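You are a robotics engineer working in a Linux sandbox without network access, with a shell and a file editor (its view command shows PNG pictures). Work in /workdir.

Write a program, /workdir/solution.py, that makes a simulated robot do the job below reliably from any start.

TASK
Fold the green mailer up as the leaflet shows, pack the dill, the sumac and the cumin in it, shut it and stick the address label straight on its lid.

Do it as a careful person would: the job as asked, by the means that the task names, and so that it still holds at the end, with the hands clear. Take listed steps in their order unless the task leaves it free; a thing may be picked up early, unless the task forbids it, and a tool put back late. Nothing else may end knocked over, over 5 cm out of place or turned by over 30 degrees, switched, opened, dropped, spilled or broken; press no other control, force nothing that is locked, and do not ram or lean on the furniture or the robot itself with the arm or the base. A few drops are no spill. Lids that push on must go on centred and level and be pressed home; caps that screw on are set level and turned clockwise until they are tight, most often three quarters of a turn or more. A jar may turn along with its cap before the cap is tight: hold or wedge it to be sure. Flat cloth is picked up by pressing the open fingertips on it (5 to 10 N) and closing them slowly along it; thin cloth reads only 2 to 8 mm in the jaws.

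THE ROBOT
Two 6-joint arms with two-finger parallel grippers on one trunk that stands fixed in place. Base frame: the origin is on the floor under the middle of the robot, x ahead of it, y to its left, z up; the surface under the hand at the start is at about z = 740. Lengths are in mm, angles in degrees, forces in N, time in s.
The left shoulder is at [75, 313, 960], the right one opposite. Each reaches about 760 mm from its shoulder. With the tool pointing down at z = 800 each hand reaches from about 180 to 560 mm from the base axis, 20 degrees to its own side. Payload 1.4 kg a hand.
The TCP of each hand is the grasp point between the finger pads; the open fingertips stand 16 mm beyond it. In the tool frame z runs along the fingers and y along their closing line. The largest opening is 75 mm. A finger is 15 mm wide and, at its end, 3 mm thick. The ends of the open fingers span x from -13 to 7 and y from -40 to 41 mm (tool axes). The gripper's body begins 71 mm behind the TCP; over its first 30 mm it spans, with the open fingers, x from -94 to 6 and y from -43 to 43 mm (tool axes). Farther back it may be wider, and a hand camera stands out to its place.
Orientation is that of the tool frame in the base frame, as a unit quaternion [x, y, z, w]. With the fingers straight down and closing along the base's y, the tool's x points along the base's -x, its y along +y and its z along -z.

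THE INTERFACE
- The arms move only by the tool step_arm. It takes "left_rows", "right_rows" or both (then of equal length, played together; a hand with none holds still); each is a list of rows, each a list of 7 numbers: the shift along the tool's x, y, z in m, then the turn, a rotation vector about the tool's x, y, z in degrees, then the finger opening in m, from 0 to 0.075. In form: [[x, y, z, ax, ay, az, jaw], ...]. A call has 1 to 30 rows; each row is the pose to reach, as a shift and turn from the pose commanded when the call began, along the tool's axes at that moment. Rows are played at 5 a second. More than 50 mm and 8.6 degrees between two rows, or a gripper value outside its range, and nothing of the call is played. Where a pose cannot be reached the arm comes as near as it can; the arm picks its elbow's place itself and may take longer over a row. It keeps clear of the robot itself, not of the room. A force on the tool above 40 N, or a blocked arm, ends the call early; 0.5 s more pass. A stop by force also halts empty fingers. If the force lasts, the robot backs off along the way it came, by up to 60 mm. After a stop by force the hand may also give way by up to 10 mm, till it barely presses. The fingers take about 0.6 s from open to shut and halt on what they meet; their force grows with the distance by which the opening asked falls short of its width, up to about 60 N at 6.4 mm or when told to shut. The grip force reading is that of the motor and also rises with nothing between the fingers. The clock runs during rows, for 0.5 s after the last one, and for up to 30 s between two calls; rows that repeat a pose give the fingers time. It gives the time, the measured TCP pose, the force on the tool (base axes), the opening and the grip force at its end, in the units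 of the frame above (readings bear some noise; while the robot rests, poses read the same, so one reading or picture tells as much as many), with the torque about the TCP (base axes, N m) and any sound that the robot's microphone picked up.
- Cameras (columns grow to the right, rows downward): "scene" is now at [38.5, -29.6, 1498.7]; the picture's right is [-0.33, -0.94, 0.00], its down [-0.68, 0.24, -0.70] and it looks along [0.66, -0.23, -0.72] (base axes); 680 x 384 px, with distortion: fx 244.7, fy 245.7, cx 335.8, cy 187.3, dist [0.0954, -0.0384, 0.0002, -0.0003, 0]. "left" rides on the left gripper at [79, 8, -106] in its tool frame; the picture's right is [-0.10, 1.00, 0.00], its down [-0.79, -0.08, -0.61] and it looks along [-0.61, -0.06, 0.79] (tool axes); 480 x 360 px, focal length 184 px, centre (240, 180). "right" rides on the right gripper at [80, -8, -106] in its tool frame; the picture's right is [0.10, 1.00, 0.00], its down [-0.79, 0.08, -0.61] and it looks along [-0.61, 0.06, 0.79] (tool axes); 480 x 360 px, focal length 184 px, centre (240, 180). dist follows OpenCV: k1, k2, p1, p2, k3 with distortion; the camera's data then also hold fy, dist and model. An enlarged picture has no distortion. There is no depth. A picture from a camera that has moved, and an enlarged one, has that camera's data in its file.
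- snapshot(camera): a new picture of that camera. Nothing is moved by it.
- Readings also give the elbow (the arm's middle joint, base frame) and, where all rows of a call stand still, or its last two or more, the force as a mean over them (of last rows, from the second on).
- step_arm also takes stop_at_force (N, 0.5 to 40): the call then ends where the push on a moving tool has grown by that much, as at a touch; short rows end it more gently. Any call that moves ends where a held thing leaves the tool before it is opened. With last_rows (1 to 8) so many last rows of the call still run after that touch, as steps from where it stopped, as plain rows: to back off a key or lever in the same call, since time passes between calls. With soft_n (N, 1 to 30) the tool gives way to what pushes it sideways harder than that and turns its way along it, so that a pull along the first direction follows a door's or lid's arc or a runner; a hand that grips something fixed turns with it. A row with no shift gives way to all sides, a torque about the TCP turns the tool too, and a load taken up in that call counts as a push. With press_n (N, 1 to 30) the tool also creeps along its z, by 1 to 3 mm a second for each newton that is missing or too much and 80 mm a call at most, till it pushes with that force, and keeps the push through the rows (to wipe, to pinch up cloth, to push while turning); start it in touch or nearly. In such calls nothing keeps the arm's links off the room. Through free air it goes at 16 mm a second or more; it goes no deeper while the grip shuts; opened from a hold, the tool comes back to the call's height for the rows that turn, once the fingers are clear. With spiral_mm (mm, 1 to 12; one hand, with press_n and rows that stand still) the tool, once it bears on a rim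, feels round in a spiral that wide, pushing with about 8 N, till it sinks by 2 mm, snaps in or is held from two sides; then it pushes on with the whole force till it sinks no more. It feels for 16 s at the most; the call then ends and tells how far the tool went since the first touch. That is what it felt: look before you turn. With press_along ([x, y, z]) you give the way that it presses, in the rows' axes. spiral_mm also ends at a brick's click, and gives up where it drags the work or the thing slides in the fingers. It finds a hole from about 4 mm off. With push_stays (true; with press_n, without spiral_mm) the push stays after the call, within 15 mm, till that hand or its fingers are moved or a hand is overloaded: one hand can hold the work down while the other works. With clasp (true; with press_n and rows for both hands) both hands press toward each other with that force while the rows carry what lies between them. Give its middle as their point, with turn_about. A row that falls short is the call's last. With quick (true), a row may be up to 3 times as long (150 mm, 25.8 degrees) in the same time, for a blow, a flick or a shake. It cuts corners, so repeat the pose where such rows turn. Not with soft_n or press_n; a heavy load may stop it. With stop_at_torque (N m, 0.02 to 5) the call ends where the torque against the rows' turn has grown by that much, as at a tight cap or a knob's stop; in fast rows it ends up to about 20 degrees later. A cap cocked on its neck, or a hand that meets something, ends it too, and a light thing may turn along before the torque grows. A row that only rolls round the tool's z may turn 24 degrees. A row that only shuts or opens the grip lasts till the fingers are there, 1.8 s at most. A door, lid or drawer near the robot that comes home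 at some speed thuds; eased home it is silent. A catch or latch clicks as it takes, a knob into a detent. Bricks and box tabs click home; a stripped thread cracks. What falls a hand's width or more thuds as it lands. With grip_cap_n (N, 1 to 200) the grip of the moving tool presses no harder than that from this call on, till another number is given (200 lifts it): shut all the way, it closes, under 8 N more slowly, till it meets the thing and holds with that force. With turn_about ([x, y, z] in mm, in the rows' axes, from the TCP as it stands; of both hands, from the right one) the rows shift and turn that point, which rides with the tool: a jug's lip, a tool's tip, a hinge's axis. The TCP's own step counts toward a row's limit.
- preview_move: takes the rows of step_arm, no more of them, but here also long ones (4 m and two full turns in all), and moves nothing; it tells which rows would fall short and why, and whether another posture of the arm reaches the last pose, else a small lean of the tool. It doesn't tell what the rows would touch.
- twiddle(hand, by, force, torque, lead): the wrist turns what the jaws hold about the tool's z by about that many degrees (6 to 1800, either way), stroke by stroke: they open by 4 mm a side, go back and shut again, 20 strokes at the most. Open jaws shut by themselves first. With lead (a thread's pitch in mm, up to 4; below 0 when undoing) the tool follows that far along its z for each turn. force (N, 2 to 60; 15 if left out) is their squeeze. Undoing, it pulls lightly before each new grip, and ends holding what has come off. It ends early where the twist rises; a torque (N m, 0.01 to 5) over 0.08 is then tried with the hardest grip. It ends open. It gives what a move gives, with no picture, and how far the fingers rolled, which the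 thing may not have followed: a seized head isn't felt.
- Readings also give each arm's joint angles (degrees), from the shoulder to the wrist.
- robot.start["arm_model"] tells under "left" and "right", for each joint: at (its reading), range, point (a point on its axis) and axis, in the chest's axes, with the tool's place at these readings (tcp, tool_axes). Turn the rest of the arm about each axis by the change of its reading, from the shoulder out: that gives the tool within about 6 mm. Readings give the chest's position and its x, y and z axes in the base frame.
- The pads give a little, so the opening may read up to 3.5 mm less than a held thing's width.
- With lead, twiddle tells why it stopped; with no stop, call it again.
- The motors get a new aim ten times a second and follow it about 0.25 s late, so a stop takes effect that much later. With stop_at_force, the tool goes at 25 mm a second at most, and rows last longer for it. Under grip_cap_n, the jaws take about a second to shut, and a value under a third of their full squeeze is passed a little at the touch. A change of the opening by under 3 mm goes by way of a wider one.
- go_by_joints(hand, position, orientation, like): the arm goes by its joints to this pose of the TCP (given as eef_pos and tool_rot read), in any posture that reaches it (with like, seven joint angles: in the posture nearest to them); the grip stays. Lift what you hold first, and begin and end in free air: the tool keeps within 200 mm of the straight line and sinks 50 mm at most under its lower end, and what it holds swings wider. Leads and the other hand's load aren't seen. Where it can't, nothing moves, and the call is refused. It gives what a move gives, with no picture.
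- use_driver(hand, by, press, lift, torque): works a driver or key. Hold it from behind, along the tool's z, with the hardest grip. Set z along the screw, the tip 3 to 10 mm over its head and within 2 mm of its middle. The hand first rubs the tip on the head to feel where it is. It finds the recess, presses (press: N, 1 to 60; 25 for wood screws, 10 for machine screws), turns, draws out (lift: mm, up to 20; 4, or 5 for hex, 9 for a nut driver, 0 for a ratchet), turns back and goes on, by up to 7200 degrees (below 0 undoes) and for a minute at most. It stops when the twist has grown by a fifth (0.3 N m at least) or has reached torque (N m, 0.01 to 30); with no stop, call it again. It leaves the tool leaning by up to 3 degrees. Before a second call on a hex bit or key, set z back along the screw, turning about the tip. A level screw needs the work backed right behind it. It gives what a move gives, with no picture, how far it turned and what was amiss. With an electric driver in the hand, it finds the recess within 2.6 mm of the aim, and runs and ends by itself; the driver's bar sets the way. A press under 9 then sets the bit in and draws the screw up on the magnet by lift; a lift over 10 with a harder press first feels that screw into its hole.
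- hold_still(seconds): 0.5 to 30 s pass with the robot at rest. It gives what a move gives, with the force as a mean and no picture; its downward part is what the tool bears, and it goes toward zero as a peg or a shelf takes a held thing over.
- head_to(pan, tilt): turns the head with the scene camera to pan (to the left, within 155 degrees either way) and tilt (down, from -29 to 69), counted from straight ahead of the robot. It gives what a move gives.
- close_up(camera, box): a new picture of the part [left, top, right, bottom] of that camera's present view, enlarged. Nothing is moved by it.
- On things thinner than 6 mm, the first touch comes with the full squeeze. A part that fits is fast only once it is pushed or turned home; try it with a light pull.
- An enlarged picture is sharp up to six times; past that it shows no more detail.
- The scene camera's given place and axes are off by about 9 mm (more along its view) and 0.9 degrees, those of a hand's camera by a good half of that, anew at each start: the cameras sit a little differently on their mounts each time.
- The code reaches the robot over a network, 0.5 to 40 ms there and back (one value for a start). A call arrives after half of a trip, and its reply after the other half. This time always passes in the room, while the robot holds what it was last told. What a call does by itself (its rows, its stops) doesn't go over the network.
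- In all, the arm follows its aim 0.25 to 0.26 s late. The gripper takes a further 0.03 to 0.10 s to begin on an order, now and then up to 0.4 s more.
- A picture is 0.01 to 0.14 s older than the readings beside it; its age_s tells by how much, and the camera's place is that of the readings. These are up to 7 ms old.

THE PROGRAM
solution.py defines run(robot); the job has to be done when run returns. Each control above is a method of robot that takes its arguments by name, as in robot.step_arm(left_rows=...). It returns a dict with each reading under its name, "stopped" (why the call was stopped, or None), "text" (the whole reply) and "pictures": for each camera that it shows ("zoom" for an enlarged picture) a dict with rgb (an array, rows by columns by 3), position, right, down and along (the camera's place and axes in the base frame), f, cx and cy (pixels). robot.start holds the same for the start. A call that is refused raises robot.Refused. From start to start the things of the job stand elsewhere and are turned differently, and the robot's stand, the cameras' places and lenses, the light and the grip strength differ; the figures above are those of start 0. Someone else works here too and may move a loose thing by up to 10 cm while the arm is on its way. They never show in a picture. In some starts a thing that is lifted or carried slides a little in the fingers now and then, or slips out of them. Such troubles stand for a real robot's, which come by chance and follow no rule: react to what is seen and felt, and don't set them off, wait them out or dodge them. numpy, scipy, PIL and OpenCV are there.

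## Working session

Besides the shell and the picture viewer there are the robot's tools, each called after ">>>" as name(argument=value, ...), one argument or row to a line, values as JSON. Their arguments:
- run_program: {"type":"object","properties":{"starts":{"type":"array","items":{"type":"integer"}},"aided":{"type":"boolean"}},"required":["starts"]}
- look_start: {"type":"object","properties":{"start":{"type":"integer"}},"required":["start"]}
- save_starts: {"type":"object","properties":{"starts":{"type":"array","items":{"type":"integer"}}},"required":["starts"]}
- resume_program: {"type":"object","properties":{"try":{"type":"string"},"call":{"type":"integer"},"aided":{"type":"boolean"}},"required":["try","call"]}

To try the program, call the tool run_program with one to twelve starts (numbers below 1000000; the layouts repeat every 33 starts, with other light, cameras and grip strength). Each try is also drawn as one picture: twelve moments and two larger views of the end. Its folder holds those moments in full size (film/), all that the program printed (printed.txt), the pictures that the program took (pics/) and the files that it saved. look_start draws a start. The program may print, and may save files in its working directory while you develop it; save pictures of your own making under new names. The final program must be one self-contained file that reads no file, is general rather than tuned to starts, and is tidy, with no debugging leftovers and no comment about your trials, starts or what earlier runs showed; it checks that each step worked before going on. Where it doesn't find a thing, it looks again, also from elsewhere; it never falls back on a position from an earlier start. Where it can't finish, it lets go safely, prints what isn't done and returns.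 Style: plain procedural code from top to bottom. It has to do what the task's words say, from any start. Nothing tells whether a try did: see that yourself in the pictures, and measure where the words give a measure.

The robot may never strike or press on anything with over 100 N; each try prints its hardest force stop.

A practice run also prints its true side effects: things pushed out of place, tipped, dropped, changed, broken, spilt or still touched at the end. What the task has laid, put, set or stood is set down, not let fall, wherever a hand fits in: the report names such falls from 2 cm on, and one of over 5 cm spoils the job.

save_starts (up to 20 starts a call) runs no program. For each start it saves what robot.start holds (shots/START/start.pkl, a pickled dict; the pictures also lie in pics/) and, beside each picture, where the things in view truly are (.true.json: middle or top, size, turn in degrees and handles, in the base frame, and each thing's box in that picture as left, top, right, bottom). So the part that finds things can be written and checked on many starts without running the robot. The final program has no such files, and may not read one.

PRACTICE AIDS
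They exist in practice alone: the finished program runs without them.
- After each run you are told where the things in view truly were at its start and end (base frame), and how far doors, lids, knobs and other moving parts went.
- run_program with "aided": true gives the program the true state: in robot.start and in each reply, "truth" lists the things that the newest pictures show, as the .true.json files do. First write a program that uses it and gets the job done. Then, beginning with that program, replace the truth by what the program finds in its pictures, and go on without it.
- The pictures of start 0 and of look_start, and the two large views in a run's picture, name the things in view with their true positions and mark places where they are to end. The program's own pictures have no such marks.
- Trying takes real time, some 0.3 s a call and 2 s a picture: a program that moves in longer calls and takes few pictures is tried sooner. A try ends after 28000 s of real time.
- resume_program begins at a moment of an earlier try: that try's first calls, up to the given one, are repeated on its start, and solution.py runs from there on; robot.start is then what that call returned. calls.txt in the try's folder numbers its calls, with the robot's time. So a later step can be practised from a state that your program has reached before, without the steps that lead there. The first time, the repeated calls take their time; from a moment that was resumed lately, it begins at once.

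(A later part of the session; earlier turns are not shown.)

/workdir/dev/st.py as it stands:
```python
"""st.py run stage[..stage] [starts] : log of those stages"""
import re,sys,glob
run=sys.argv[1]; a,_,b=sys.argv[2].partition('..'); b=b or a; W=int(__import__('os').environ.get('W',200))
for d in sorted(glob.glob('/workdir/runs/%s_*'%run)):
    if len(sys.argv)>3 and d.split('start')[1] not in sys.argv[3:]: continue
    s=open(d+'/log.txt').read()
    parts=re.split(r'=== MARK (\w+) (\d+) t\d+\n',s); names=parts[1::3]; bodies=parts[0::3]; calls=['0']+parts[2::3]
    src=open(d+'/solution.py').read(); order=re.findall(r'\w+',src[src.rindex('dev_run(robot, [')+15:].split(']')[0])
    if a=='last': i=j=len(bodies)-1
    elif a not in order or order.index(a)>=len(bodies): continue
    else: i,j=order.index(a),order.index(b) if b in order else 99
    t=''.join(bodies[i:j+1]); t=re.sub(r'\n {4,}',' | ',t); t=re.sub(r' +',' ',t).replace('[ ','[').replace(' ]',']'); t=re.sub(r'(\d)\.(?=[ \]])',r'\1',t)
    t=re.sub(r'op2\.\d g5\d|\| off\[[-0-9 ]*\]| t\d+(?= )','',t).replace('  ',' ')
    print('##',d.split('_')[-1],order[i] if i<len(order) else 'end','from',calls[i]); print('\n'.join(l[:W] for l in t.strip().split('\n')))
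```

>>> run_program(
  starts=[27,13,12,29,18,7,0,2,22],
  aided=true,
)

```text
start 27: the program ran to its end; ended at 720 s after 622 calls; force stops 0; side effects: none; picture: runs/061_start27/film.png
truly, at the start (base frame, mm): green mailer middle [412.0, 40.0, 741.0], turned -95.0 degrees; dill middle [583.0, 469.0, 759.0], turned 109.0 degrees; green mailer inside top [416.0, 40.0, 743.0], turned -95.0 degrees; sumac middle [503.0, 441.0, 759.0], turned 109.0 degrees; cumin middle [422.0, 414.0, 759.0], turned 109.0 degrees; address label middle [474.0, -328.0, 815.0], turned -94.0 degrees; label feeder middle [521.0, -331.0, 777.0], turned -94.0 degrees; green mailer right inner wall middle [397.0, -138.0, 741.0], turned to 0.0 degrees (shut 90.0, open 0.0); green mailer right wall top middle [399.0, -109.0, 741.0], turned to -0.0 degrees (shut 90.0, open 0.0); white parcel board middle [503.0, 441.0, 744.0], turned 109.0 degrees; green mailer right outer wall middle [402.0, -79.0, 741.0], turned to -0.0 degrees (shut 90.0, open 0.0); green mailer right front ear middle [332.0, -63.0, 741.0], turned to -0.0 degrees (shut 90.0, open 0.0); green mailer right back ear middle [474.0, -75.0, 741.0], turned to 0.0 degrees (shut 90.0, open 0.0)
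truly, at the end (base frame, mm): cumin middle [394.0, 69.0, 754.0], turned 35.0 degrees; address label middle [393.0, -1.0, 794.0], turned -87.0 degrees; white parcel board middle [503.0, 441.0, 744.0], turned 109.0 degrees; label feeder middle [521.0, -331.0, 777.0], turned -94.0 degrees; green mailer left wall top middle [385.0, 111.0, 795.0], turned to 80.3 degrees (shut 90.0, open 0.0); green mailer left front ear middle [358.0, 110.0, 767.0], turned to 89.4 degrees (shut 90.0, open 0.0); green mailer left outer wall middle [384.0, 114.0, 768.0], turned to 89.5 degrees (shut 90.0, open 0.0); green mailer left inner wall middle [385.0, 107.0, 770.0], turned to 98.8 degrees (shut 90.0, open 0.0); green mailer left lid wing middle [386.0, 103.0, 773.0], turned to 88.8 degrees (shut 90.0, open 0.0)
truly, parts that move: green mailer right inner wall turns from 90 (shut) to 0 (open) degrees: 0 at the start, 0 to 109.8 on the way, 98.5 at the end; green mailer right wall top turns from 90 (shut) to 0 (open) degrees: -0 at the start, -0.7 to 91.8 on the way, 80.6 at the end; green mailer right outer wall turns from 90 (shut) to 0 (open) degrees: -0 at the start, -0.1 to 90.4 on the way, 89.5 at the end; green mailer right front ear turns from 90 (shut) to 0 (open) degrees: -0 at the start, -2 to 165.3 on the way, 89.4 at the end; green mailer right back ear turns from 90 (shut) to 0 (open) degrees: 0 at the start, -3.8 to 154.3 on the way, 89.4 at the end; green mailer left inner wall turns from 90 (shut) to 0 (open) degrees: -0 at the start, -0 to 108.5 on the way, 98.8 at the end; green mailer left front ear turns from 90 (shut) to 0 (open) degrees: -0 at the start, -2 to 164.9 on the way, 89.4 at the end; green mailer left wall top turns from 90 (shut) to 0 (open) degrees: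 -0 at the start, -0 to 90.7 on the way, 80.3 at the end

start 13: the program ran to its end; ended at 136 s after 96 calls; force stops 0; side effects: parcel right side is still touched; parcel left side is still touched; parcel flap is still touched; picture: runs/061_start13/film.png
truly, at the start (base frame, mm): green mailer middle [477.0, -70.0, 741.0], turned -75.0 degrees; dill middle [552.0, 459.0, 759.0], turned -123.0 degrees; green mailer inside top [481.0, -69.0, 743.0], turned -75.0 degrees; sumac middle [623.0, 413.0, 759.0], turned -123.0 degrees; cumin middle [694.0, 366.0, 759.0], turned -123.0 degrees; address label middle [605.0, -382.0, 815.0], turned -55.0 degrees; green mailer left front ear middle [379.0, 17.0, 741.0], turned to -0.0 degrees (shut 90.0, open 0.0); green mailer front wall middle [407.0, -89.0, 741.0], turned to 0.0 degrees (shut 90.0, open 0.0); green mailer left outer wall middle [446.0, 46.0, 741.0], turned to -0.0 degrees (shut 90.0, open 0.0); green mailer left wall top middle [438.0, 75.0, 741.0], turned to -0.0 degrees (shut 90.0, open 0.0); green mailer left inner wall middle [430.0, 103.0, 741.0], turned to -0.0 degrees (shut 90.0, open 0.0); green mailer right front ear middle [437.0, -195.0, 741.0], turned to -0.0 degrees (shut 90.0, open 0.0); green mailer left back ear middle [517.0, 55.0, 741.0], turned to 0.0 degrees (shut 90.0, open 0.0); green mailer back wall middle [548.0, -51.0, 741.0], turned to -0.0 degrees (shut 90.0, open 0.0); green mailer right outer wall middle [508.0, -186.0, 741.0], turned to -0.0 degrees (shut 90.0, open 0.0); green mailer right wall top middle [516.0, -215.0, 741.0], turned to -0.0 degrees (shut 90.0, open 0.0)
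truly, at the end (base frame, mm): green mailer middle [363.0, 7.0, 741.0], turned -91.0 degrees; green mailer inside top [366.0, 7.0, 743.0], turned -91.0 degrees; address label middle [605.0, -382.0, 815.0], turned -55.0 degrees; green mailer left outer wall middle [365.0, 127.0, 741.0], turned to -0.1 degrees (shut 90.0, open 0.0); green mailer right outer wall middle [361.0, -113.0, 740.0], turned to -0.1 degrees (shut 90.0, open 0.0); green mailer left wall top middle [366.0, 157.0, 742.0], turned to 1.5 degrees (shut 90.0, open 0.0); green mailer right wall top middle [360.0, -143.0, 740.0], turned to 1.6 degrees (shut 90.0, open 0.0); green mailer left inner wall middle [366.0, 186.0, 743.0], turned to -0.0 degrees (shut 90.0, open 0.0); green mailer right inner wall middle [359.0, -172.0, 740.0], turned to -0.0 degrees (shut 90.0, open 0.0); green mailer right back ear middle [419.0, -104.0, 775.0], turned to -0.8 degrees (shut 90.0, open 0.0); green mailer left back ear middle [423.0, 116.0, 777.0], turned to 0.0 degrees (shut 90.0, open 0.0); green mailer left front ear middle [298.0, 119.0, 718.0], turned to 0.1 degrees (shut 90.0, open 0.0); green mailer right front ear middle [293.0, -101.0, 717.0], turned to 0.1 degrees (shut 90.0, open 0.0); green mailer right lid wing middle [460.0, -96.0, 836.0], turned to 0.0 degrees (shut 90.0, open 0.0); green mailer left lid wing middle [464.0, 105.0, 837.0], turned to 0.0 degrees (shut 90.0, open 0.0); green mailer back wall middle [422.0, 6.0, 778.0], turned to 36.8 degrees (shut 90.0, open 0.0)
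truly, parts that move: green mailer left front ear turns from 90 (shut) to 0 (open) degrees: -0 at the start, -0 to 0.1 on the way, 0.1 at the end; green mailer front wall turns from 90 (shut) to 0 (open) degrees: 0 at the start, 0 to 0.1 on the way, 0.1 at the end; green mailer left outer wall turns from 90 (shut) to 0 (open) degrees: -0 at the start, -0.1 to 0.1 on the way, -0.1 at the end; green mailer left wall top turns from 90 (shut) to 0 (open) degrees: -0 at the start, -0 to 1.5 on the way, 1.5 at the end; green mailer left inner wall turns from 90 (shut) to 0 (open) degrees: -0 at the start, -0 to -0 on the way, -0 at the end; green mailer right front ear turns from 90 (shut) to 0 (open) degrees: -0 at the start, -0 to 0.1 on the way, 0.1 at the end; green mailer left back ear turns from 90 (shut) to 0 (open) degrees: 0 at the start, 0 to 0 on the way, 0 at the end; green mailer back wall turns from 90 (shut) to 0 (open) degrees: -0 at the start, -0.3 to 86.5 on the way, 36.8 at the end

start 12: the program ran to its end; ended at 361 s after 286 calls; force stops 0; side effects: parcel is still touched; parcel right front ear is still touched; parcel right back ear is still touched; picture: runs/061_start12/film.png
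truly, at the start (base frame, mm): green mailer middle [463.0, 112.0, 741.0], turned -87.0 degrees; dill middle [460.0, 458.0, 759.0], turned -126.0 degrees; green mailer inside top [467.0, 113.0, 743.0], turned -87.0 degrees; sumac middle [530.0, 408.0, 759.0], turned -126.0 degrees; cumin middle [599.0, 359.0, 759.0], turned -126.0 degrees; address label middle [460.0, -213.0, 815.0], turned -82.0 degrees; label feeder middle [507.0, -206.0, 777.0], turned -82.0 degrees; green mailer right inner wall middle [472.0, -66.0, 741.0], turned to 0.0 degrees (shut 90.0, open 0.0); green mailer right wall top middle [471.0, -37.0, 741.0], turned to -0.0 degrees (shut 90.0, open 0.0); green mailer right front ear middle [397.0, -1.0, 741.0], turned to -0.0 degrees (shut 90.0, open 0.0); green mailer left inner wall middle [454.0, 291.0, 741.0], turned to -0.0 degrees (shut 90.0, open 0.0); white parcel board middle [530.0, 408.0, 744.0], turned -126.0 degrees
truly, at the end (base frame, mm): green mailer middle [379.0, 127.0, 741.0], turned -88.0 degrees; green mailer inside top [383.0, 127.0, 743.0], turned -88.0 degrees; sumac middle [530.0, 408.0, 759.0], turned -126.0 degrees; cumin middle [599.0, 359.0, 759.0], turned -126.0 degrees; green mailer left front ear middle [349.0, 216.0, 767.0], turned to 89.4 degrees (shut 90.0, open 0.0); green mailer right front ear middle [356.0, 36.0, 767.0], turned to 91.8 degrees (shut 90.0, open 0.0); green mailer left outer wall middle [376.0, 220.0, 768.0], turned to 89.6 degrees (shut 90.0, open 0.0); green mailer left inner wall middle [376.0, 213.0, 770.0], turned to 102.1 degrees (shut 90.0, open 0.0); green mailer right back ear middle [413.0, 38.0, 769.0], turned to 91.4 degrees (shut 90.0, open 0.0); green mailer right outer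 wall middle [384.0, 7.0, 742.0], turned to 0.7 degrees (shut 90.0, open 0.0); green mailer left back ear middle [406.0, 218.0, 769.0], turned to 89.3 degrees (shut 90.0, open 0.0); green mailer right wall top middle [385.0, -23.0, 742.0], turned to -0.6 degrees (shut 90.0, open 0.0); green mailer right inner wall middle [386.0, -52.0, 743.0], turned to 0.5 degrees (shut 90.0, open 0.0); green mailer front wall middle [332.0, 125.0, 768.0], turned to 89.0 degrees (shut 90.0, open 0.0); green mailer right lid wing middle [444.0, 28.0, 838.0], turned to 0.1 degrees (shut 90.0, open 0.0); green mailer back wall middle [430.0, 129.0, 768.0], turned to 81.1 degrees (shut 90.0, open 0.0)
truly, parts that move: green mailer right inner wall turns from 90 (shut) to 0 (open) degrees: 0 at the start, 0 to 0.7 on the way, 0.5 at the end; green mailer right wall top turns from 90 (shut) to 0 (open) degrees: -0 at the start, -0.6 to 0.6 on the way, -0.6 at the end; green mailer right front ear turns from 90 (shut) to 0 (open) degrees: -0 at the start, -2.1 to 161.1 on the way, 91.8 at the end; green mailer left inner wall turns from 90 (shut) to 0 (open) degrees: -0 at the start, -0 to 110.7 on the way, 102.1 at the end; green mailer left front ear turns from 90 (shut) to 0 (open) degrees: -0 at the start, -2.1 to 165.7 on the way, 89.4 at the end; green mailer left wall top turns from 90 (shut) to 0 (open) degrees: -0 at the start, -0 to 84.1 on the way, 77.1 at the end; green mailer left outer wall turns from 90 (shut) to 0 (open) degrees: -0 at the start, -0.1 to 90.3 on the way, 89.6 at the end; green mailer front wall turns from 90 (shut) to 0 (open) degrees: 0 at the start, 0 to 135.4 on the way, 89 at the end

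start 29: the program ran to its end; ended at 174 s after 119 calls; force stops 1, the hardest at 40 N; side effects: none; picture: runs/061_start29/film.png
truly, at the start (base frame, mm): green mailer middle [489.0, -116.0, 741.0], turned -79.0 degrees; dill middle [466.0, 304.0, 759.0], turned -129.0 degrees; green mailer inside top [493.0, -115.0, 743.0], turned -79.0 degrees; sumac middle [532.0, 251.0, 759.0], turned -129.0 degrees; cumin middle [599.0, 198.0, 759.0], turned -129.0 degrees; address label middle [617.0, -435.0, 815.0], turned -53.0 degrees; green mailer front wall middle [418.0, -130.0, 741.0], turned to 0.0 degrees (shut 90.0, open 0.0); green mailer right front ear middle [441.0, -237.0, 741.0], turned to -0.0 degrees (shut 90.0, open 0.0); green mailer left front ear middle [398.0, -22.0, 741.0], turned to -0.0 degrees (shut 90.0, open 0.0); green mailer right outer wall middle [513.0, -233.0, 741.0], turned to -0.0 degrees (shut 90.0, open 0.0); green mailer right wall top middle [519.0, -263.0, 741.0], turned to -0.0 degrees (shut 90.0, open 0.0); green mailer right inner wall middle [525.0, -291.0, 741.0], turned to 0.0 degrees (shut 90.0, open 0.0); green mailer left outer wall middle [466.0, 2.0, 741.0], turned to -0.0 degrees (shut 90.0, open 0.0); green mailer back wall middle [561.0, -101.0, 741.0], turned to -0.0 degrees (shut 90.0, open 0.0); green mailer right back ear middle [581.0, -209.0, 741.0], turned to 0.0 degrees (shut 90.0, open 0.0); green mailer left wall top middle [460.0, 31.0, 741.0], turned to -0.0 degrees (shut 90.0, open 0.0)
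truly, at the end (base frame, mm): green mailer middle [406.0, -154.0, 742.0], turned -99.0 degrees; dill middle [466.0, 304.0, 759.0], turned -129.0 degrees; green mailer inside top [410.0, -154.0, 743.0], turned -99.0 degrees; sumac middle [532.0, 251.0, 759.0], turned -129.0 degrees; cumin middle [599.0, 198.0, 759.0], turned -129.0 degrees; address label middle [617.0, -435.0, 815.0], turned -53.0 degrees; green mailer right front ear middle [333.0, -254.0, 764.0], turned to -0.2 degrees (shut 90.0, open 0.0); green mailer left inner wall middle [433.0, 23.0, 742.0], turned to -0.2 degrees (shut 90.0, open 0.0); green mailer left back ear middle [493.0, -56.0, 742.0], turned to -0.0 degrees (shut 90.0, open 0.0); green mailer right outer wall middle [387.0, -272.0, 742.0], turned to 0.3 degrees (shut 90.0, open 0.0); green mailer right wall top middle [383.0, -302.0, 742.0], turned to 0.6 degrees (shut 90.0, open 0.0); green mailer left lid wing middle [564.0, -76.0, 742.0], turned to 0.0 degrees (shut 90.0, open 0.0); green mailer right inner wall middle [378.0, -330.0, 742.0], turned to 0.1 degrees (shut 90.0, open 0.0); green mailer left wall top middle [429.0, -6.0, 742.0], turned to 0.1 degrees (shut 90.0, open 0.0); green mailer right back ear middle [460.0, -273.0, 742.0], turned to 0.5 degrees (shut 90.0, open 0.0); green mailer left outer wall middle [424.0, -35.0, 742.0], turned to 0.0 degrees (shut 90.0, open 0.0)
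truly, parts that move: green mailer front wall turns from 90 (shut) to 0 (open) degrees: 0 at the start, 0 to 128.6 on the way, 67 at the end; green mailer right front ear turns from 90 (shut) to 0 (open) degrees: -0 at the start, -0.2 to 0.1 on the way, -0.2 at the end; green mailer left front ear turns from 90 (shut) to 0 (open) degrees: -0 at the start, -0 to 0.1 on the way, 0.1 at the end; green mailer right outer wall turns from 90 (shut) to 0 (open) degrees: -0 at the start, -0.1 to 2 on the way, 0.3 at the end; green mailer right wall top turns from 90 (shut) to 0 (open) degrees: -0 at the start, -0 to 1 on the way, 0.6 at the end; green mailer right inner wall turns from 90 (shut) to 0 (open) degrees: 0 at the start, 0 to 0.1 on the way, 0.1 at the end; green mailer left outer wall turns from 90 (shut) to 0 (open) degrees: -0 at the start, -0.1 to 0.5 on the way, 0 at the end; green mailer back wall turns from 90 (shut) to 0 (open) degrees: -0 at the start, -28.2 to 89.8 on the way, -0.8 at the end

start 18: the program ran to its end; ended at 724 s after 633 calls; force stops 0; side effects: none; picture: runs/061_start18/film.png
truly, at the start (base frame, mm): green mailer middle [470.0, -54.0, 741.0], turned -122.0 degrees; dill middle [479.0, 249.0, 759.0], turned 15.0 degrees; green mailer inside top [473.0, -57.0, 743.0], turned -122.0 degrees; sumac middle [456.0, 330.0, 759.0], turned 15.0 degrees; cumin middle [434.0, 412.0, 759.0], turned 15.0 degrees; address label middle [458.0, -417.0, 815.0], turned -54.0 degrees; green mailer left front ear middle [467.0, 77.0, 741.0], turned to -0.0 degrees (shut 90.0, open 0.0); green mailer front wall middle [408.0, -16.0, 741.0], turned to 0.0 degrees (shut 90.0, open 0.0); white parcel board middle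 [456.0, 330.0, 744.0], turned 15.0 degrees; green mailer left outer wall middle [533.0, 47.0, 741.0], turned to -0.0 degrees (shut 90.0, open 0.0); green mailer left wall top middle [549.0, 73.0, 741.0], turned to -0.0 degrees (shut 90.0, open 0.0); green mailer left inner wall middle [564.0, 97.0, 741.0], turned to -0.0 degrees (shut 90.0, open 0.0); label feeder middle [497.0, -389.0, 777.0], turned -54.0 degrees; green mailer right front ear middle [351.0, -110.0, 741.0], turned to -0.0 degrees (shut 90.0, open 0.0); green mailer left back ear middle [588.0, 1.0, 741.0], turned to 0.0 degrees (shut 90.0, open 0.0); green mailer right inner wall middle [375.0, -206.0, 741.0], turned to 0.0 degrees (shut 90.0, open 0.0)
truly, at the end (base frame, mm): green mailer middle [408.0, 10.0, 741.0], turned -75.0 degrees; cumin middle [403.0, 49.0, 754.0], turned -49.0 degrees; address label middle [416.0, -7.0, 794.0], turned -74.0 degrees; white parcel board middle [456.0, 335.0, 744.0], turned 13.0 degrees; label feeder middle [497.0, -389.0, 777.0], turned -54.0 degrees; green mailer left wall top middle [385.0, 97.0, 795.0], turned to 80.3 degrees (shut 90.0, open 0.0); green mailer left front ear middle [359.0, 90.0, 767.0], turned to 89.4 degrees (shut 90.0, open 0.0); green mailer left outer wall middle [385.0, 101.0, 768.0], turned to 89.5 degrees (shut 90.0, open 0.0); green mailer left inner wall middle [386.0, 94.0, 770.0], turned to 98.8 degrees (shut 90.0, open 0.0); green mailer left lid wing middle [388.0, 90.0, 773.0], turned to 88.9 degrees (shut 90.0, open 0.0)
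truly, parts that move: green mailer left front ear turns from 90 (shut) to 0 (open) degrees: -0 at the start, -9.6 to 166.9 on the way, 89.4 at the end; green mailer front wall turns from 90 (shut) to 0 (open) degrees: 0 at the start, 0 to 139.2 on the way, 88.9 at the end; green mailer left outer wall turns from 90 (shut) to 0 (open) degrees: -0 at the start, -0 to 90.5 on the way, 89.5 at the end; green mailer left wall top turns from 90 (shut) to 0 (open) degrees: -0 at the start, -0 to 89.1 on the way, 80.3 at the end; green mailer left inner wall turns from 90 (shut) to 0 (open) degrees: -0 at the start, -0.1 to 107.5 on the way, 98.8 at the end; green mailer right front ear turns from 90 (shut) to 0 (open) degrees: -0 at the start, -9.6 to 167.9 on the way, 89.4 at the end; green mailer left back ear turns from 90 (shut) to 0 (open) degrees: 0 at the start, -1.1 to 153.8 on the way, 89.4 at the end; green mailer right inner wall turns from 90 (shut) to 0 (open) degrees: 0 at the start, 0 to 103.9 on the way, 98.9 at the end

start 7: the program ran to its end; ended at 717 s after 604 calls; force stops 0; side effects: none; picture: runs/061_start7/film.png
truly, at the start (base frame, mm): green mailer middle [402.0, -9.0, 741.0], turned -94.0 degrees; dill middle [488.0, 413.0, 759.0], turned 138.0 degrees; green mailer inside top [406.0, -10.0, 743.0], turned -94.0 degrees; sumac middle [431.0, 349.0, 759.0], turned 138.0 degrees; cumin middle [375.0, 286.0, 759.0], turned 138.0 degrees; address label middle [459.0, -262.0, 815.0], turned -124.0 degrees; white parcel board middle [431.0, 349.0, 744.0], turned 138.0 degrees; green mailer left inner wall middle [416.0, 169.0, 741.0], turned to -0.0 degrees (shut 90.0, open 0.0); green mailer left wall top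 middle [413.0, 140.0, 741.0], turned to -0.0 degrees (shut 90.0, open 0.0); green mailer left front ear middle [339.0, 106.0, 741.0], turned to -0.0 degrees (shut 90.0, open 0.0); label feeder middle [499.0, -289.0, 777.0], turned -124.0 degrees; green mailer left outer wall middle [411.0, 110.0, 741.0], turned to -0.0 degrees (shut 90.0, open 0.0); green mailer right inner wall middle [388.0, -188.0, 741.0], turned to 0.0 degrees (shut 90.0, open 0.0); green mailer left back ear middle [481.0, 94.0, 741.0], turned to 0.0 degrees (shut 90.0, open 0.0); green mailer right wall top middle [390.0, -159.0, 741.0], turned to -0.0 degrees (shut 90.0, open 0.0); green mailer right front ear middle [322.0, -113.0, 741.0], turned to -0.0 degrees (shut 90.0, open 0.0)
truly, at the end (base frame, mm): green mailer middle [396.0, 25.0, 741.0], turned -87.0 degrees; dill middle [404.0, -24.0, 754.0], turned 67.0 degrees; cumin middle [399.0, 74.0, 754.0], turned 84.0 degrees; address label middle [399.0, 4.0, 794.0], turned -87.0 degrees; white parcel board middle [431.0, 349.0, 744.0], turned 138.0 degrees; label feeder middle [499.0, -289.0, 777.0], turned -124.0 degrees; green mailer left wall top middle [391.0, 115.0, 795.0], turned to 82.9 degrees (shut 90.0, open 0.0); green mailer left front ear middle [364.0, 113.0, 767.0], turned to 89.4 degrees (shut 90.0, open 0.0); green mailer left outer wall middle [391.0, 118.0, 768.0], turned to 89.5 degrees (shut 90.0, open 0.0); green mailer left inner wall middle [392.0, 111.0, 770.0], turned to 96.2 degrees (shut 90.0, open 0.0); green mailer left lid wing middle [393.0, 107.0, 773.0], turned to 88.8 degrees (shut 90.0, open 0.0)
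truly, parts that move: green mailer left inner wall turns from 90 (shut) to 0 (open) degrees: -0 at the start, -0 to 103.9 on the way, 96.2 at the end; green mailer left wall top turns from 90 (shut) to 0 (open) degrees: -0 at the start, -0 to 97.9 on the way, 82.9 at the end; green mailer left front ear turns from 90 (shut) to 0 (open) degrees: -0 at the start, -2 to 167.6 on the way, 89.4 at the end; green mailer left outer wall turns from 90 (shut) to 0 (open) degrees: -0 at the start, -0.1 to 90.5 on the way, 89.5 at the end; green mailer right inner wall turns from 90 (shut) to 0 (open) degrees: 0 at the start, 0 to 108.5 on the way, 96.8 at the end; green mailer left back ear turns from 90 (shut) to 0 (open) degrees: 0 at the start, -1.1 to 153.9 on the way, 89.4 at the end; green mailer right wall top turns from 90 (shut) to 0 (open) degrees: -0 at the start, -0.6 to 97.4 on the way, 82.4 at the end; green mailer right front ear turns from 90 (shut) to 0 (open) degrees: -0 at the start, -2 to 165.2 on the way, 89.4 at the end

start 0: the program ran to its end; ended at 358 s after 290 calls; force stops 0; side effects: parcel is still touched; parcel right front ear is still touched; parcel right back ear is still touched; parcel left inner is still touched; picture: runs/061_start0/film.png
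truly, at the start (base frame, mm): green mailer middle [472.0, -2.0, 741.0], turned -79.0 degrees; dill middle [614.0, 224.0, 759.0], turned 27.0 degrees; green mailer inside top [476.0, -1.0, 743.0], turned -79.0 degrees; sumac middle [575.0, 300.0, 759.0], turned 27.0 degrees; cumin middle [537.0, 376.0, 759.0], turned 27.0 degrees; address label middle [453.0, -445.0, 815.0], turned -58.0 degrees; green mailer front wall middle [401.0, -15.0, 741.0], turned to 0.0 degrees (shut 90.0, open 0.0); green mailer right front ear middle [422.0, -123.0, 741.0], turned to -0.0 degrees (shut 90.0, open 0.0); green mailer right outer wall middle [494.0, -120.0, 741.0], turned to -0.0 degrees (shut 90.0, open 0.0); green mailer left front ear middle [381.0, 93.0, 741.0], turned to -0.0 degrees (shut 90.0, open 0.0); green mailer right wall top middle [500.0, -149.0, 741.0], turned to -0.0 degrees (shut 90.0, open 0.0); green mailer right inner wall middle [505.0, -177.0, 741.0], turned to 0.0 degrees (shut 90.0, open 0.0); green mailer left outer wall middle [450.0, 116.0, 741.0], turned to -0.0 degrees (shut 90.0, open 0.0); green mailer back wall middle [544.0, 12.0, 741.0], turned to -0.0 degrees (shut 90.0, open 0.0); green mailer right back ear middle [563.0, -96.0, 741.0], turned to 0.0 degrees (shut 90.0, open 0.0); green mailer left wall top middle [444.0, 146.0, 741.0], turned to -0.0 degrees (shut 90.0, open 0.0)
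truly, at the end (base frame, mm): green mailer middle [393.0, 2.0, 741.0], turned -89.0 degrees; dill middle [614.0, 224.0, 759.0], turned 27.0 degrees; green mailer inside top [397.0, 2.0, 743.0], turned -89.0 degrees; green mailer left front ear middle [364.0, 91.0, 768.0], turned to 89.4 degrees (shut 90.0, open 0.0); green mailer right front ear middle [366.0, -88.0, 768.0], turned to 92.2 degrees (shut 90.0, open 0.0); green mailer left outer wall middle [392.0, 95.0, 768.0], turned to 89.7 degrees (shut 90.0, open 0.0); green mailer left inner wall middle [392.0, 88.0, 771.0], turned to 105.2 degrees (shut 90.0, open 0.0); green mailer right back ear middle [425.0, -87.0, 770.0], turned to 91.9 degrees (shut 90.0, open 0.0); green mailer right outer wall middle [394.0, -118.0, 742.0], turned to 0.7 degrees (shut 90.0, open 0.0); green mailer left wall top middle [392.0, 92.0, 795.0], turned to 74.5 degrees (shut 90.0, open 0.0); green mailer left back ear middle [423.0, 92.0, 769.0], turned to 89.4 degrees (shut 90.0, open 0.0); green mailer right wall top middle [394.0, -148.0, 742.0], turned to -0.6 degrees (shut 90.0, open 0.0); green mailer right inner wall middle [395.0, -177.0, 742.0], turned to 0.6 degrees (shut 90.0, open 0.0); green mailer front wall middle [345.0, 1.0, 768.0], turned to 86.2 degrees (shut 90.0, open 0.0); green mailer right lid wing middle [458.0, -99.0, 838.0], turned to 0.0 degrees (shut 90.0, open 0.0); green mailer back wall middle [444.0, 2.0, 768.0], turned to 80.2 degrees (shut 90.0, open 0.0)
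truly, parts that move: green mailer front wall turns from 90 (shut) to 0 (open) degrees: 0 at the start, 0 to 137.2 on the way, 86.2 at the end; green mailer right front ear turns from 90 (shut) to 0 (open) degrees: -0 at the start, -5.4 to 166.7 on the way, 92.2 at the end; green mailer right outer wall turns from 90 (shut) to 0 (open) degrees: -0 at the start, -0.3 to 1.6 on the way, 0.7 at the end; green mailer left front ear turns from 90 (shut) to 0 (open) degrees: -0 at the start, -5.4 to 168.1 on the way, 89.4 at the end; green mailer right wall top turns from 90 (shut) to 0 (open) degrees: -0 at the start, -0.7 to 0.6 on the way, -0.6 at the end; green mailer right inner wall turns from 90 (shut) to 0 (open) degrees: 0 at the start, 0 to 0.8 on the way, 0.6 at the end; green mailer left outer wall turns from 90 (shut) to 0 (open) degrees: -0 at the start, -0.1 to 90.1 on the way, 89.7 at the end; green mailer back wall turns from 90 (shut) to 0 (open) degrees: -0 at the start, -0.1 to 90.8 on the way, 80.2 at the end

start 2: the program ran to its end; ended at 505 s after 446 calls; force stops 0; side effects: parcel lid is still touched; parcel flap is still touched; parcel left dust is still touched; picture: runs/061_start2/film.png
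truly, at the start (base frame, mm): green mailer middle [452.0, 48.0, 741.0], turned -96.0 degrees; dill middle [434.0, 388.0, 759.0], turned -18.0 degrees; green mailer inside top [456.0, 48.0, 743.0], turned -96.0 degrees; sumac middle [461.0, 469.0, 759.0], turned -18.0 degrees; cumin middle [488.0, 550.0, 759.0], turned -18.0 degrees; address label middle [457.0, -256.0, 815.0], turned -95.0 degrees; label feeder middle [505.0, -260.0, 777.0], turned -95.0 degrees; white parcel board middle [461.0, 469.0, 744.0], turned -18.0 degrees; green mailer right inner wall middle [434.0, -129.0, 741.0], turned to 0.0 degrees (shut 90.0, open 0.0); green mailer right wall top middle [437.0, -101.0, 741.0], turned to -0.0 degrees (shut 90.0, open 0.0); green mailer right front ear middle [370.0, -54.0, 741.0], turned to -0.0 degrees (shut 90.0, open 0.0); green mailer right outer wall middle [440.0, -71.0, 741.0], turned to -0.0 degrees (shut 90.0, open 0.0); green mailer right back ear middle [512.0, -68.0, 741.0], turned to 0.0 degrees (shut 90.0, open 0.0)
truly, at the end (base frame, mm): green mailer middle [414.0, 18.0, 741.0], turned -91.0 degrees; dill middle [423.0, -36.0, 754.0], turned -92.0 degrees; green mailer inside top [418.0, 18.0, 743.0], turned -91.0 degrees; sumac middle [422.0, 12.0, 754.0], turned -102.0 degrees; cumin middle [422.0, 63.0, 754.0], turned -111.0 degrees; address label middle [457.0, -256.0, 815.0], turned -95.0 degrees; green mailer tuck flap middle [420.0, 18.0, 891.0], turned to 55.8 degrees (shut 90.0, open 0.0); green mailer left lid wing middle [452.0, 119.0, 838.0], turned to 0.4 degrees (shut 90.0, open 0.0); green mailer left wall top middle [416.0, 109.0, 795.0], turned to 80.0 degrees (shut 90.0, open 0.0); green mailer lid middle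 [451.0, 18.0, 838.0], turned to 11.4 degrees (shut 90.0, open 0.0); green mailer left inner wall middle [416.0, 105.0, 770.0], turned to 99.1 degrees (shut 90.0, open 0.0); green mailer left outer wall middle [416.0, 112.0, 768.0], turned to 89.5 degrees (shut 90.0, open 0.0); green mailer left front ear middle [388.0, 109.0, 768.0], turned to 89.3 degrees (shut 90.0, open 0.0); green mailer back wall middle [460.0, 18.0, 768.0], turned to 90.8 degrees (shut 90.0, open 0.0); green mailer front wall middle [366.0, 19.0, 768.0], turned to 86.3 degrees (shut 90.0, open 0.0); green mailer right lid wing middle [449.0, -83.0, 839.0], turned to 0.0 degrees (shut 90.0, open 0.0)
truly, parts that move: green mailer right inner wall turns from 90 (shut) to 0 (open) degrees: 0 at the start, 0 to 108.2 on the way, 98.7 at the end; green mailer right wall top turns from 90 (shut) to 0 (open) degrees: -0 at the start, -0.7 to 91.2 on the way, 80.3 at the end; green mailer right front ear turns from 90 (shut) to 0 (open) degrees: -0 at the start, -1.9 to 161.3 on the way, 89.4 at the end; green mailer right outer wall turns from 90 (shut) to 0 (open) degrees: -0 at the start, -0.1 to 90.5 on the way, 89.5 at the end; green mailer right back ear turns from 90 (shut) to 0 (open) degrees: 0 at the start, -4.7 to 154.9 on the way, 89.3 at the end; green mailer left inner wall turns from 90 (shut) to 0 (open) degrees: -0 at the start, -0 to 109.8 on the way, 99.1 at the end; green mailer left front ear turns from 90 (shut) to 0 (open) degrees: -0 at the start, -1.9 to 165.8 on the way, 89.3 at the end; green mailer left wall top turns from 90 (shut) to 0 (open) degrees: -0 at the start, -0 to 91.2 on the way, 80 at the end

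start 22: the program ran to its end; ended at 643 s after 560 calls; force stops 1, the hardest at 40 N; side effects: none; picture: runs/061_start22/film.png
truly, at the start (base frame, mm): green mailer middle [349.0, -31.0, 741.0], turned -88.0 degrees; dill middle [517.0, 376.0, 759.0], turned 141.0 degrees; green mailer inside top [353.0, -31.0, 743.0], turned -88.0 degrees; sumac middle [464.0, 310.0, 759.0], turned 141.0 degrees; cumin middle [411.0, 244.0, 759.0], turned 141.0 degrees; address label middle [337.0, -440.0, 815.0], turned -98.0 degrees; green mailer left inner wall middle [343.0, 147.0, 741.0], turned to -0.0 degrees (shut 90.0, open 0.0); green mailer left wall top middle [344.0, 119.0, 741.0], turned to -0.0 degrees (shut 90.0, open 0.0); green mailer left outer wall middle [345.0, 89.0, 741.0], turned to -0.0 degrees (shut 90.0, open 0.0); green mailer right front ear middle [280.0, -143.0, 741.0], turned to -0.0 degrees (shut 90.0, open 0.0); green mailer right outer wall middle [352.0, -151.0, 741.0], turned to -0.0 degrees (shut 90.0, open 0.0); green mailer right wall top middle [353.0, -181.0, 741.0], turned to -0.0 degrees (shut 90.0, open 0.0); green mailer front wall middle [276.0, -33.0, 741.0], turned to 0.0 degrees (shut 90.0, open 0.0); green mailer left front ear middle [274.0, 76.0, 741.0], turned to -0.0 degrees (shut 90.0, open 0.0); green mailer left back ear middle [417.0, 81.0, 741.0], turned to 0.0 degrees (shut 90.0, open 0.0); green mailer right inner wall middle [354.0, -210.0, 741.0], turned to 0.0 degrees (shut 90.0, open 0.0)
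truly, at the end (base frame, mm): green mailer middle [388.0, 15.0, 741.0], turned -89.0 degrees; dill middle [397.0, -39.0, 754.0], turned 70.0 degrees; sumac middle [397.0, 10.0, 754.0], turned 80.0 degrees; cumin middle [393.0, 64.0, 754.0], turned 90.0 degrees; address label middle [329.0, -442.0, 825.0], turned -96.0 degrees; label feeder middle [385.0, -447.0, 777.0], turned -98.0 degrees; green mailer left wall top middle [386.0, 105.0, 795.0], turned to 82.8 degrees (shut 90.0, open 0.0); green mailer left outer wall middle [386.0, 108.0, 768.0], turned to 89.5 degrees (shut 90.0, open 0.0); green mailer left front ear middle [359.0, 104.0, 767.0], turned to 89.4 degrees (shut 90.0, open 0.0); green mailer left lid wing middle [388.0, 97.0, 773.0], turned to 88.8 degrees (shut 90.0, open 0.0); green mailer left inner wall middle [386.0, 101.0, 770.0], turned to 96.3 degrees (shut 90.0, open 0.0); green mailer lid middle [388.0, 15.0, 792.0], turned to 91.5 degrees (shut 90.0, open 0.0); white parcel board middle [464.0, 310.0, 744.0], turned 141.0 degrees; green mailer front wall middle [341.0, 14.0, 768.0], turned to 89.0 degrees (shut 90.0, open 0.0); green mailer tuck flap middle [344.0, 14.0, 767.0], turned to 88.0 degrees (shut 90.0, open 0.0); green mailer back wall middle [434.0, 16.0, 768.0], turned to 91.4 degrees (shut 90.0, open 0.0)
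truly, parts that move: green mailer left inner wall turns from 90 (shut) to 0 (open) degrees: -0 at the start, -0 to 107.7 on the way, 96.3 at the end; green mailer left wall top turns from 90 (shut) to 0 (open) degrees: -0 at the start, -0 to 97.4 on the way, 82.8 at the end; green mailer left outer wall turns from 90 (shut) to 0 (open) degrees: -0 at the start, -0.1 to 90.5 on the way, 89.5 at the end; green mailer right front ear turns from 90 (shut) to 0 (open) degrees: -0 at the start, -1.8 to 166.1 on the way, 89.4 at the end; green mailer right outer wall turns from 90 (shut) to 0 (open) degrees: -0 at the start, -0.1 to 90.3 on the way, 89.5 at the end; green mailer right wall top turns from 90 (shut) to 0 (open) degrees: -0 at the start, -0.6 to 97.9 on the way, 82.3 at the end; green mailer front wall turns from 90 (shut) to 0 (open) degrees: 0 at the start, -1.5 to 135.2 on the way, 89 at the end; green mailer left front ear turns from 90 (shut) to 0 (open) degrees: -0 at the start, -1.8 to 168 on the way, 89.4 at the end
```

```bash
cd /workdir; (W=200 python3 dev/st.py 061 raise_lid..move_back 13 29; W=200 python3 dev/st.py 061 raise_front..crease_back 29;  W=200 python3 dev/st.py 061 roll_left 12 0; W=160 python3 dev/st.py 061 fold_tuck 2 7 | head -24;  W=200 python3 dev/st.py 061 take_label 22; grep -H "moved" runs/061*/log.txt) 2>&1 | cut -c1-200
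```

```text
## start13 raise_lid from 67
#72 tipped R[27 -47 -6] e[2 -1 0] F[0 0 3] | z4 tilt14
#78 pinned L[-68 206 22] e[-3 3 0] F[1 -8 2] R[86 16 0] e[9 -9 -6] F[-1 0 16] | bw=6 row=3 lid=4 rbe=2 box[380 11 -93] z6 tilt3
#80 peak L[-53 41 152] e[-1 0 -2] F[-1 5 -1] R[86 15 0] e[9 -11 -7] F[-1 0 19] | bw=86 row=1 lid=8 rbe=-1 box[374 10 -90] off[1 -6 3] 
#86 raised L[-149 192 81] e[-1 -3 0] F[1 -5 1] R[190 -3 118] e[4 -3 1] F[-1 1 -1] | bw=45 lid=0 box[369 7 -91]
dragged [-44.3 -7.5 -1.1]
dragged [-44.3 -7.5 -1.1]
 #95 TEXT stopped in row 6 (right hand): the arm was blocked (forearm on something outside); the commanded pose is now the measured one
 #95 STOPPED stopped in row 6 (right hand): the arm was blocked (forearm on something outside); the commanded pose is now the measured one
TROUBLE a move was stopped | lwt=2 rwt=2 z0 tilt19 | z0 tilt19
## start29 raise_lid from 65
#67 tipped R[23 -44 -5] e[-2 3 0] F[1 0 4] z6 tilt19
#73 pinned L[-64 204 21] e[0 3 -1] F[-1 -3 0] R[81 17 2] e[4 -5 -5] F[2 -3 23] | row=2 bw=9 lid=6 box[371 -16 -91]
#75 peak L[-51 43 155] e[1 2 0] F[0 1 -1] R[80 17 2] e[3 -5 -5] F[1 -1 21] | bw=90
#81 raised L[-159 175 81] e[-1 -2 1] F[1 -7 0] R[189 4 116] e[1 0 0] F[0 0 -3] | bw=47 box[367 -18 -93]
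dragged [-21.9 -4.1 -1.4]
dragged [-2 0.1 0.6]
#92 off L[-126 3 63] e[-1 -1 -1] F[0 -1 -2] R[126 1 63] e[0 -1 -1] F[0 1 -3] | row=-0 box[400 -12 -89]
## start29 raise_front from 92
#94 pressed L[-25 127 4] e[0 -1 -1] F[0 -1 12] | bw=43 lid=1 box[414 -12 -89] off[0 14 0] z33 tilt44 z33 tilt44
#98 gripped L[-25 127 4] e[0 -1 -1] F[0 -1 11] R[36 -30 87] e[-4 3 1] F[2 -1 3] | fw=9 bw=45 off[0 15 0] z34 tilt46 z34 tilt46
#101 down R[36 -49 24] e[-4 2 -1] F[1 -1 4] op2.3 g49 | fw=79 box[402 -13 -89] off[1 2 0]
#103 over R[36 -35 22] e[-4 3 -1] F[-1 0 10] | fw=109 off[1 2 0] 
#108 let R[38 -55 68] e[-1 0 0] F[0 1 0] op60.1 g0 | fw=57 bw=42 box[391 -17 -89] z28 tilt35
#110 pinned L[-36 5 9] e[-1 -11 4] F[-10 -1 32] r[-3 -1 0] R[31 -97 20] e[1 -6 0] F[3 -4 13] | fw=108 bw=-28 box[342 -17 -93] off[0 -49 -4] z-7 tilt24
#112 creased L[-36 8 6] e[-1 -8 1] F[-5 0 28] r[-3 0 1] R[37 -72 24] e[7 -54 -6] F[3 -14 14] r[-15 0 -2] op4.1 g50 | fw=129 bw=-20 lid=3 off[0 -49 -4] z-5 tilt16 z-5 tilt16
#117 let L[-301 -18 114] e[1 -2 -1] F[1 2 -2] R[37 -50 128] e[2 -2 -1] F[1 0 -3] | fw=67 bw=-1 box[393 -134 -91] z69 tilt17
 #118 TEXT stopped in row 15 (left hand): the force on the tool passed its limit at 40 N (the readings are from after the stop); the commanded pose is now the measured one
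 #118 STOPPED stopped in row 15 (left hand): the force on the tool passed its limit at 40 N (the readings are from after the stop); the commanded pose is now the measured one
TROUBLE a move was stopped | box[400 -155 -98] off[21 8 -7]
## start0 roll_left from 241
#243 lifted L[-228 -15 56] e[0 -3 0] F[0 0 1] R[97 -1 77] e[7 -4 -2] F[0 0 -3] op2.6 g20 | rfe=92 rbe=92 box[393 10 -90] off[6 -4 -1] z64 tilt2
#245 under L[-188 -14 87] e[-1 -2 -1] F[-2 1 -2] R[94 -2 74] e[5 -5 -2] F[3 -2 1] op2.6 g20 | low=14 lwt=8 liw=7 off[6 -4 -2] z59 tilt4 z59 tilt4
#249 up L[-113 -16 58] e[1 -1 2] F[-2 0 2] op56.0 g0 R[89 4 12] e[-1 6 6] F[2 -4 19] r[2 1 -1] op3.0 g22 | low=87 lwt=6 liw=5 lbe=89 box[402 17 -89]
#254 rolled L[-76 -11 11] e[2 1 1] F[-1 -2 3] op34.9 g1 R[89 4 11] e[-1 7 5] F[2 -4 17] r[3 1 -1] op3.0 g22 | fw=86 low=90 lwt=81 liw=69
#257 low L[-80 -11 10] e[0 0 0] F[3 3 -2] op36.2 g1 | lfe=90 low=88 liw=70
 #259 TEXT stopped in row 8 (left hand): the held thing left the tool; the commanded pose is now the measured one
 #259 STOPPED stopped in row 8 (left hand): the held thing left the tool; the commanded pose is now the measured one
#260 pinched L[-91 -13 9] e[-2 -1 -1] F[-3 -3 2] op8.9 g20 | low=90 lwt=70 liw=110 off[-2 2 0] 
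#262 press L[-93 -14 5] e[-4 -2 -1] F[-3 -3 9] op10.2 g5 | lwt=72 liw=107 box[404 21 -89] off[-4 2 0] 
#264 press L[-92 -15 3] e[-3 -3 -2] F[-1 -2 17] op10.2 g5 
#268 low L[-82 -13 9] e[-2 -1 -1] F[3 2 -3] op36.0 g0 
#270 pinched L[-90 -16 9] e[-1 -4 -1] F[-2 -1 1] op9.4 g6 | box[404 18 -89] off[-1 2 0] 
#272 press L[-91 -15 6] e[-3 -3 0] F[0 -1 10] op9.5 g7 | lwt=74 off[-2 2 0] 
#274 press L[-91 -16 4] e[-3 -4 -1] F[-3 -3 16] op9.4 g7 
#276 low L[-80 -11 9] e[0 0 0] F[2 2 -2] op36.2 g0 
#278 pinched L[-90 -16 9] e[-1 -4 -1] F[-2 -2 1] op10.4 g0 
#280 press L[-91 -16 5] e[-2 -4 -1] F[1 1 11] op10.4 g1 | liw=105 off[-2 3 0] 
#282 press L[-92 -17 3] e[-2 -5 -2] F[-3 -2 15] op9.5 g0 
#284 open L[-99 -15 5] e[-10 -3 0] F[-6 -6 10] r[0 2 0] op29.8 g0 
TROUBLE the left side did not click
## start12 roll_left from 241
#243 lifted L[-228 -15 56] e[0 -3 0] F[0 -1 2] R[97 1 79] e[7 -2 0] F[-2 1 -3] | box[374 124 -88] off[6 -4 0] z65 tilt2
#245 under L[-187 -14 88] e[1 -2 0] F[-2 1 -2] R[97 -1 76] e[7 -4 0] F[4 -2 2] | liw=9 lwt=10 low=15 box[374 121 -88] off[9 -4 0] z60 tilt5 z60 tilt5
#249 up L[-111 -12 58] e[2 1 2] F[-3 2 -2] op56.2 g0 R[88 3 10] e[-3 3 4] F[6 -4 8] | liw=4 lwt=5 low=90 lbe=90 box[381 132 -88]
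#254 rolled L[-78 -13 11] e[1 -2 0] F[-1 -2 3] op35.2 g1 R[88 3 10] e[-3 3 4] F[5 -3 10] | liw=66 lwt=84
#256 low L[-79 -13 9] e[1 -2 -1] F[0 -3 2] op36.2 g0 | lfe=92 low=88
#258 pinched L[-91 -14 9] e[-2 -2 -1] F[-2 -1 -1] op9.2 g7 | liw=111 lfe=90 lwt=69 low=90
#260 press L[-91 -14 5] e[-2 -2 -1] F[-1 -1 10] op9.1 g8 | liw=106 lwt=75
#262 press L[-91 -15 4] e[-2 -3 -1] F[-1 -4 24] op9.4 g8
#264 low L[-81 -10 10] e[-1 2 0] F[1 0 -2] op35.7 g0 | liw=104
#266 pinched L[-91 -13 10] e[-2 -1 0] F[-1 1 -1] op9.4 g7 
#268 press L[-91 -13 7] e[-2 -1 1] F[0 -3 10] op9.3 g8 | lwt=77 off[-2 0 0] 
#270 press L[-91 -14 5] e[-2 -2 0] F[-2 -3 13] op9.2 g8 
#272 low L[-82 -11 10] e[-2 1 0] F[0 0 -2] op35.8 g0 | liw=102 off[-2 0 0] 
#274 pinched L[-91 -14 10] e[-1 -2 0] F[-1 -1 0] op10.4 g1 
#276 press L[-91 -16 5] e[-2 -4 -1] F[0 -2 10] op10.4 g1 
#278 press L[-92 -16 4] e[-2 -4 -1] F[-2 -4 22] op10.5 g0 
#280 open L[-98 -15 5] e[-8 -3 0] F[-4 -6 13] r[0 2 0] op29.6 g0 
TROUBLE the left side did not click
## start2 fold_tuck from 391
UNREACH right [479.8 -165.5 265] [-29.6 -4.2 99.1 86 91 -84] 1.5
#404 lid held L[-64 36 86] e[0 -5 1] F[-2 0 5] R[-13 40 179] e[2 -1 -3] F[-3 4 0] | bw=88 lid=11 box[395 18 -90] off[0 -6 1] 
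#406 bend 22 6.0 L[-64 42 87] e[0 1 2] F[-1 -5 2] r[3 -1 0] R[-15 5 177] e[3 -3 -4] F[0 10 0] | lid=13 tuck=14 box[399 17 -91] off[1 -2 0] 
#408 bend 32 4.9 L[-64 41 86] e[0 0 0] F[-2 -5 1] r[3 -1 0] R[-15 -2 172] e[2 2 -1] F[-1 8 2] | bw=90 tuck=23
#410 bend 50 5.0 L[-64 41 86] e[0 0 0] F[-1 -7 1] r[3 -1 0] R[-15 -10 164] e[2 0 -2] F[-1 8 3] | tuck=40
#412 bend 72 4.6 L[-63 40 86] e[1 -1 0] F[-1 -1 2] r[3 -1 0] R[-16 -12 152] e[0 1 0] F[1 0 6] | tuck=60 off[2 -2 0] 
#414 bend 84 4.1 L[-63 40 86] e[1 -1 1] F[0 -2 1] r[2 -1 0] R[-22 3 147] e[-7 13 10] F[1 0 7] r[4 2 0] | tuck=61 off[2 -2 0] 
#416 bend 86 4.8 L[-63 39 86] e[1 -2 1] F[0 0 4] r[2 -2 0] R[-25 9 145] e[-10 17 16] F[0 0 9] r[5 3 0] | tuck=57 off[2 -2 0] 
#418 bend 86 6.5 L[-63 39 86] e[1 -2 1] F[-2 2 4] r[2 -2 0] R[-26 9 145] e[-10 17 16] F[4 0 10] r[5 3 0] 
#420 bend 86 8.4 L[-63 39 86] e[1 -2 1] F[0 -4 3] R[-26 10 144] e[-10 19 16] F[0 1 11] r[6 3 0] 
#422 bend 86 10.3 L[-63 39 86] e[1 -2 1] F[0 -3 4] r[2 -2 0] R[-25 10 144] e[-10 18 15] F[2 -2 8] r[5 3 0] 
#424 bend 86 12.0 L[-63 39 86] e[1 -2 1] F[0 1 4] R[-25 10 144] e[-9 18 15] F[1 -1 9] r[6 3 0] 
#426 bend 86 12.0 L[-63 39 86] e[1 -2 1] F[-1 0 3] R[-25 9 144] e[-10 18 15] F[-1 2 10] r[6 3 0] 
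#428 bend 86 12.0 L[-63 39 86] e[1 -2 1] F[0 1 4] R[-25 9 144] e[-10 18 15] F[0 2 11] r[6 3 0] 
#430 bend 86 12.0 L[-63 39 86] e[1 -2 1] F[-2 0 3] R[-25 9 144] e[-10 18 15] F[0 2 11] r[6 3 0] 
#432 bend 86 12.0 L[-63 39 86] e[1 -2 1] F[-1 1 4] R[-25 9 144] e[-10 18 15] F[0 2 11] r[6 3 0] 
#434 bend 86 12.0 L[-63 39 86] e[1 -2 1] F[-1 1 4] R[-25 9 144] e[-10 18 15] F[0 2 10] r[5 3 0] 
#436 bend 86 12.0 L[-63 39 86] e[1 -2 1] F[0 1 4] R[-25 9 144] e[-10 18 15] F[-1 2 10] r[5 3 0] 
#438 bend 86 12.0 L[-63 39 86] e[1 -2 1] F[-1 0 4] R[-25 9 144] e[-10 18 15] F[0 1 10] r[5 3 0] 
#440 bend 86 12.0 L[-63 39 86] e[1 -2 1] F[-1 0 5] r[2 -2 0] R[-25 9 144] e[-10 18 15] F[-1 1 10] r[5 3 0] 
#442 bend 86 12.0 L[-63 39 86] e[1 -2 1] F[0 0 4] r[2 -2 0] R[-25 9 144] e[-10 18 15] F[-1 2 10] r[6 3 0] 
#444 bend 86 12.0 L[-63 39 86] e[1 -2 1] F[-1 -1 4] r[2 -2 0] R[-25 9 144] e[-10 18 15] F[0 2 11] r[6 3 0] 
TROUBLE a flap would not bend
## start22 take_label from 547
label [338.2 -438.2 -98.8 75] 0 45
seen [339 -437.9 -97.9 74.3] 1.0
seen [340.4 -436.7 -97.7 75.2] 1.0
UNREACH right [449.8 -76.2 80.8] [-32.2 -11.6 173 -25.3 71.5 -105.1] 3.7
UNREACH right [449.8 -76.2 80.8] [-31.5 -12.3 173 -24.6 71.9 -104.5] 2.7 | label [454 -59 75] yaw -9.0 tilt 0 z [75 76] 
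UNREACH right [449.8 -76.2 80.8] [-31.5 -12.3 173 -24.6 71.9 -104.5] 2.7
 #559 TEXT stopped in row 4 (right hand): the force on the tool passed its limit at 40 N (the readings are from after the stop); the commanded pose is now the measured one
 #559 STOPPED stopped in row 4 (right hand): the force on the tool passed its limit at 40 N (the readings are from after the stop); the commanded pose is now the measured one
TROUBLE a move was stopped
runs/061_start27/log.txt:tin moved
```

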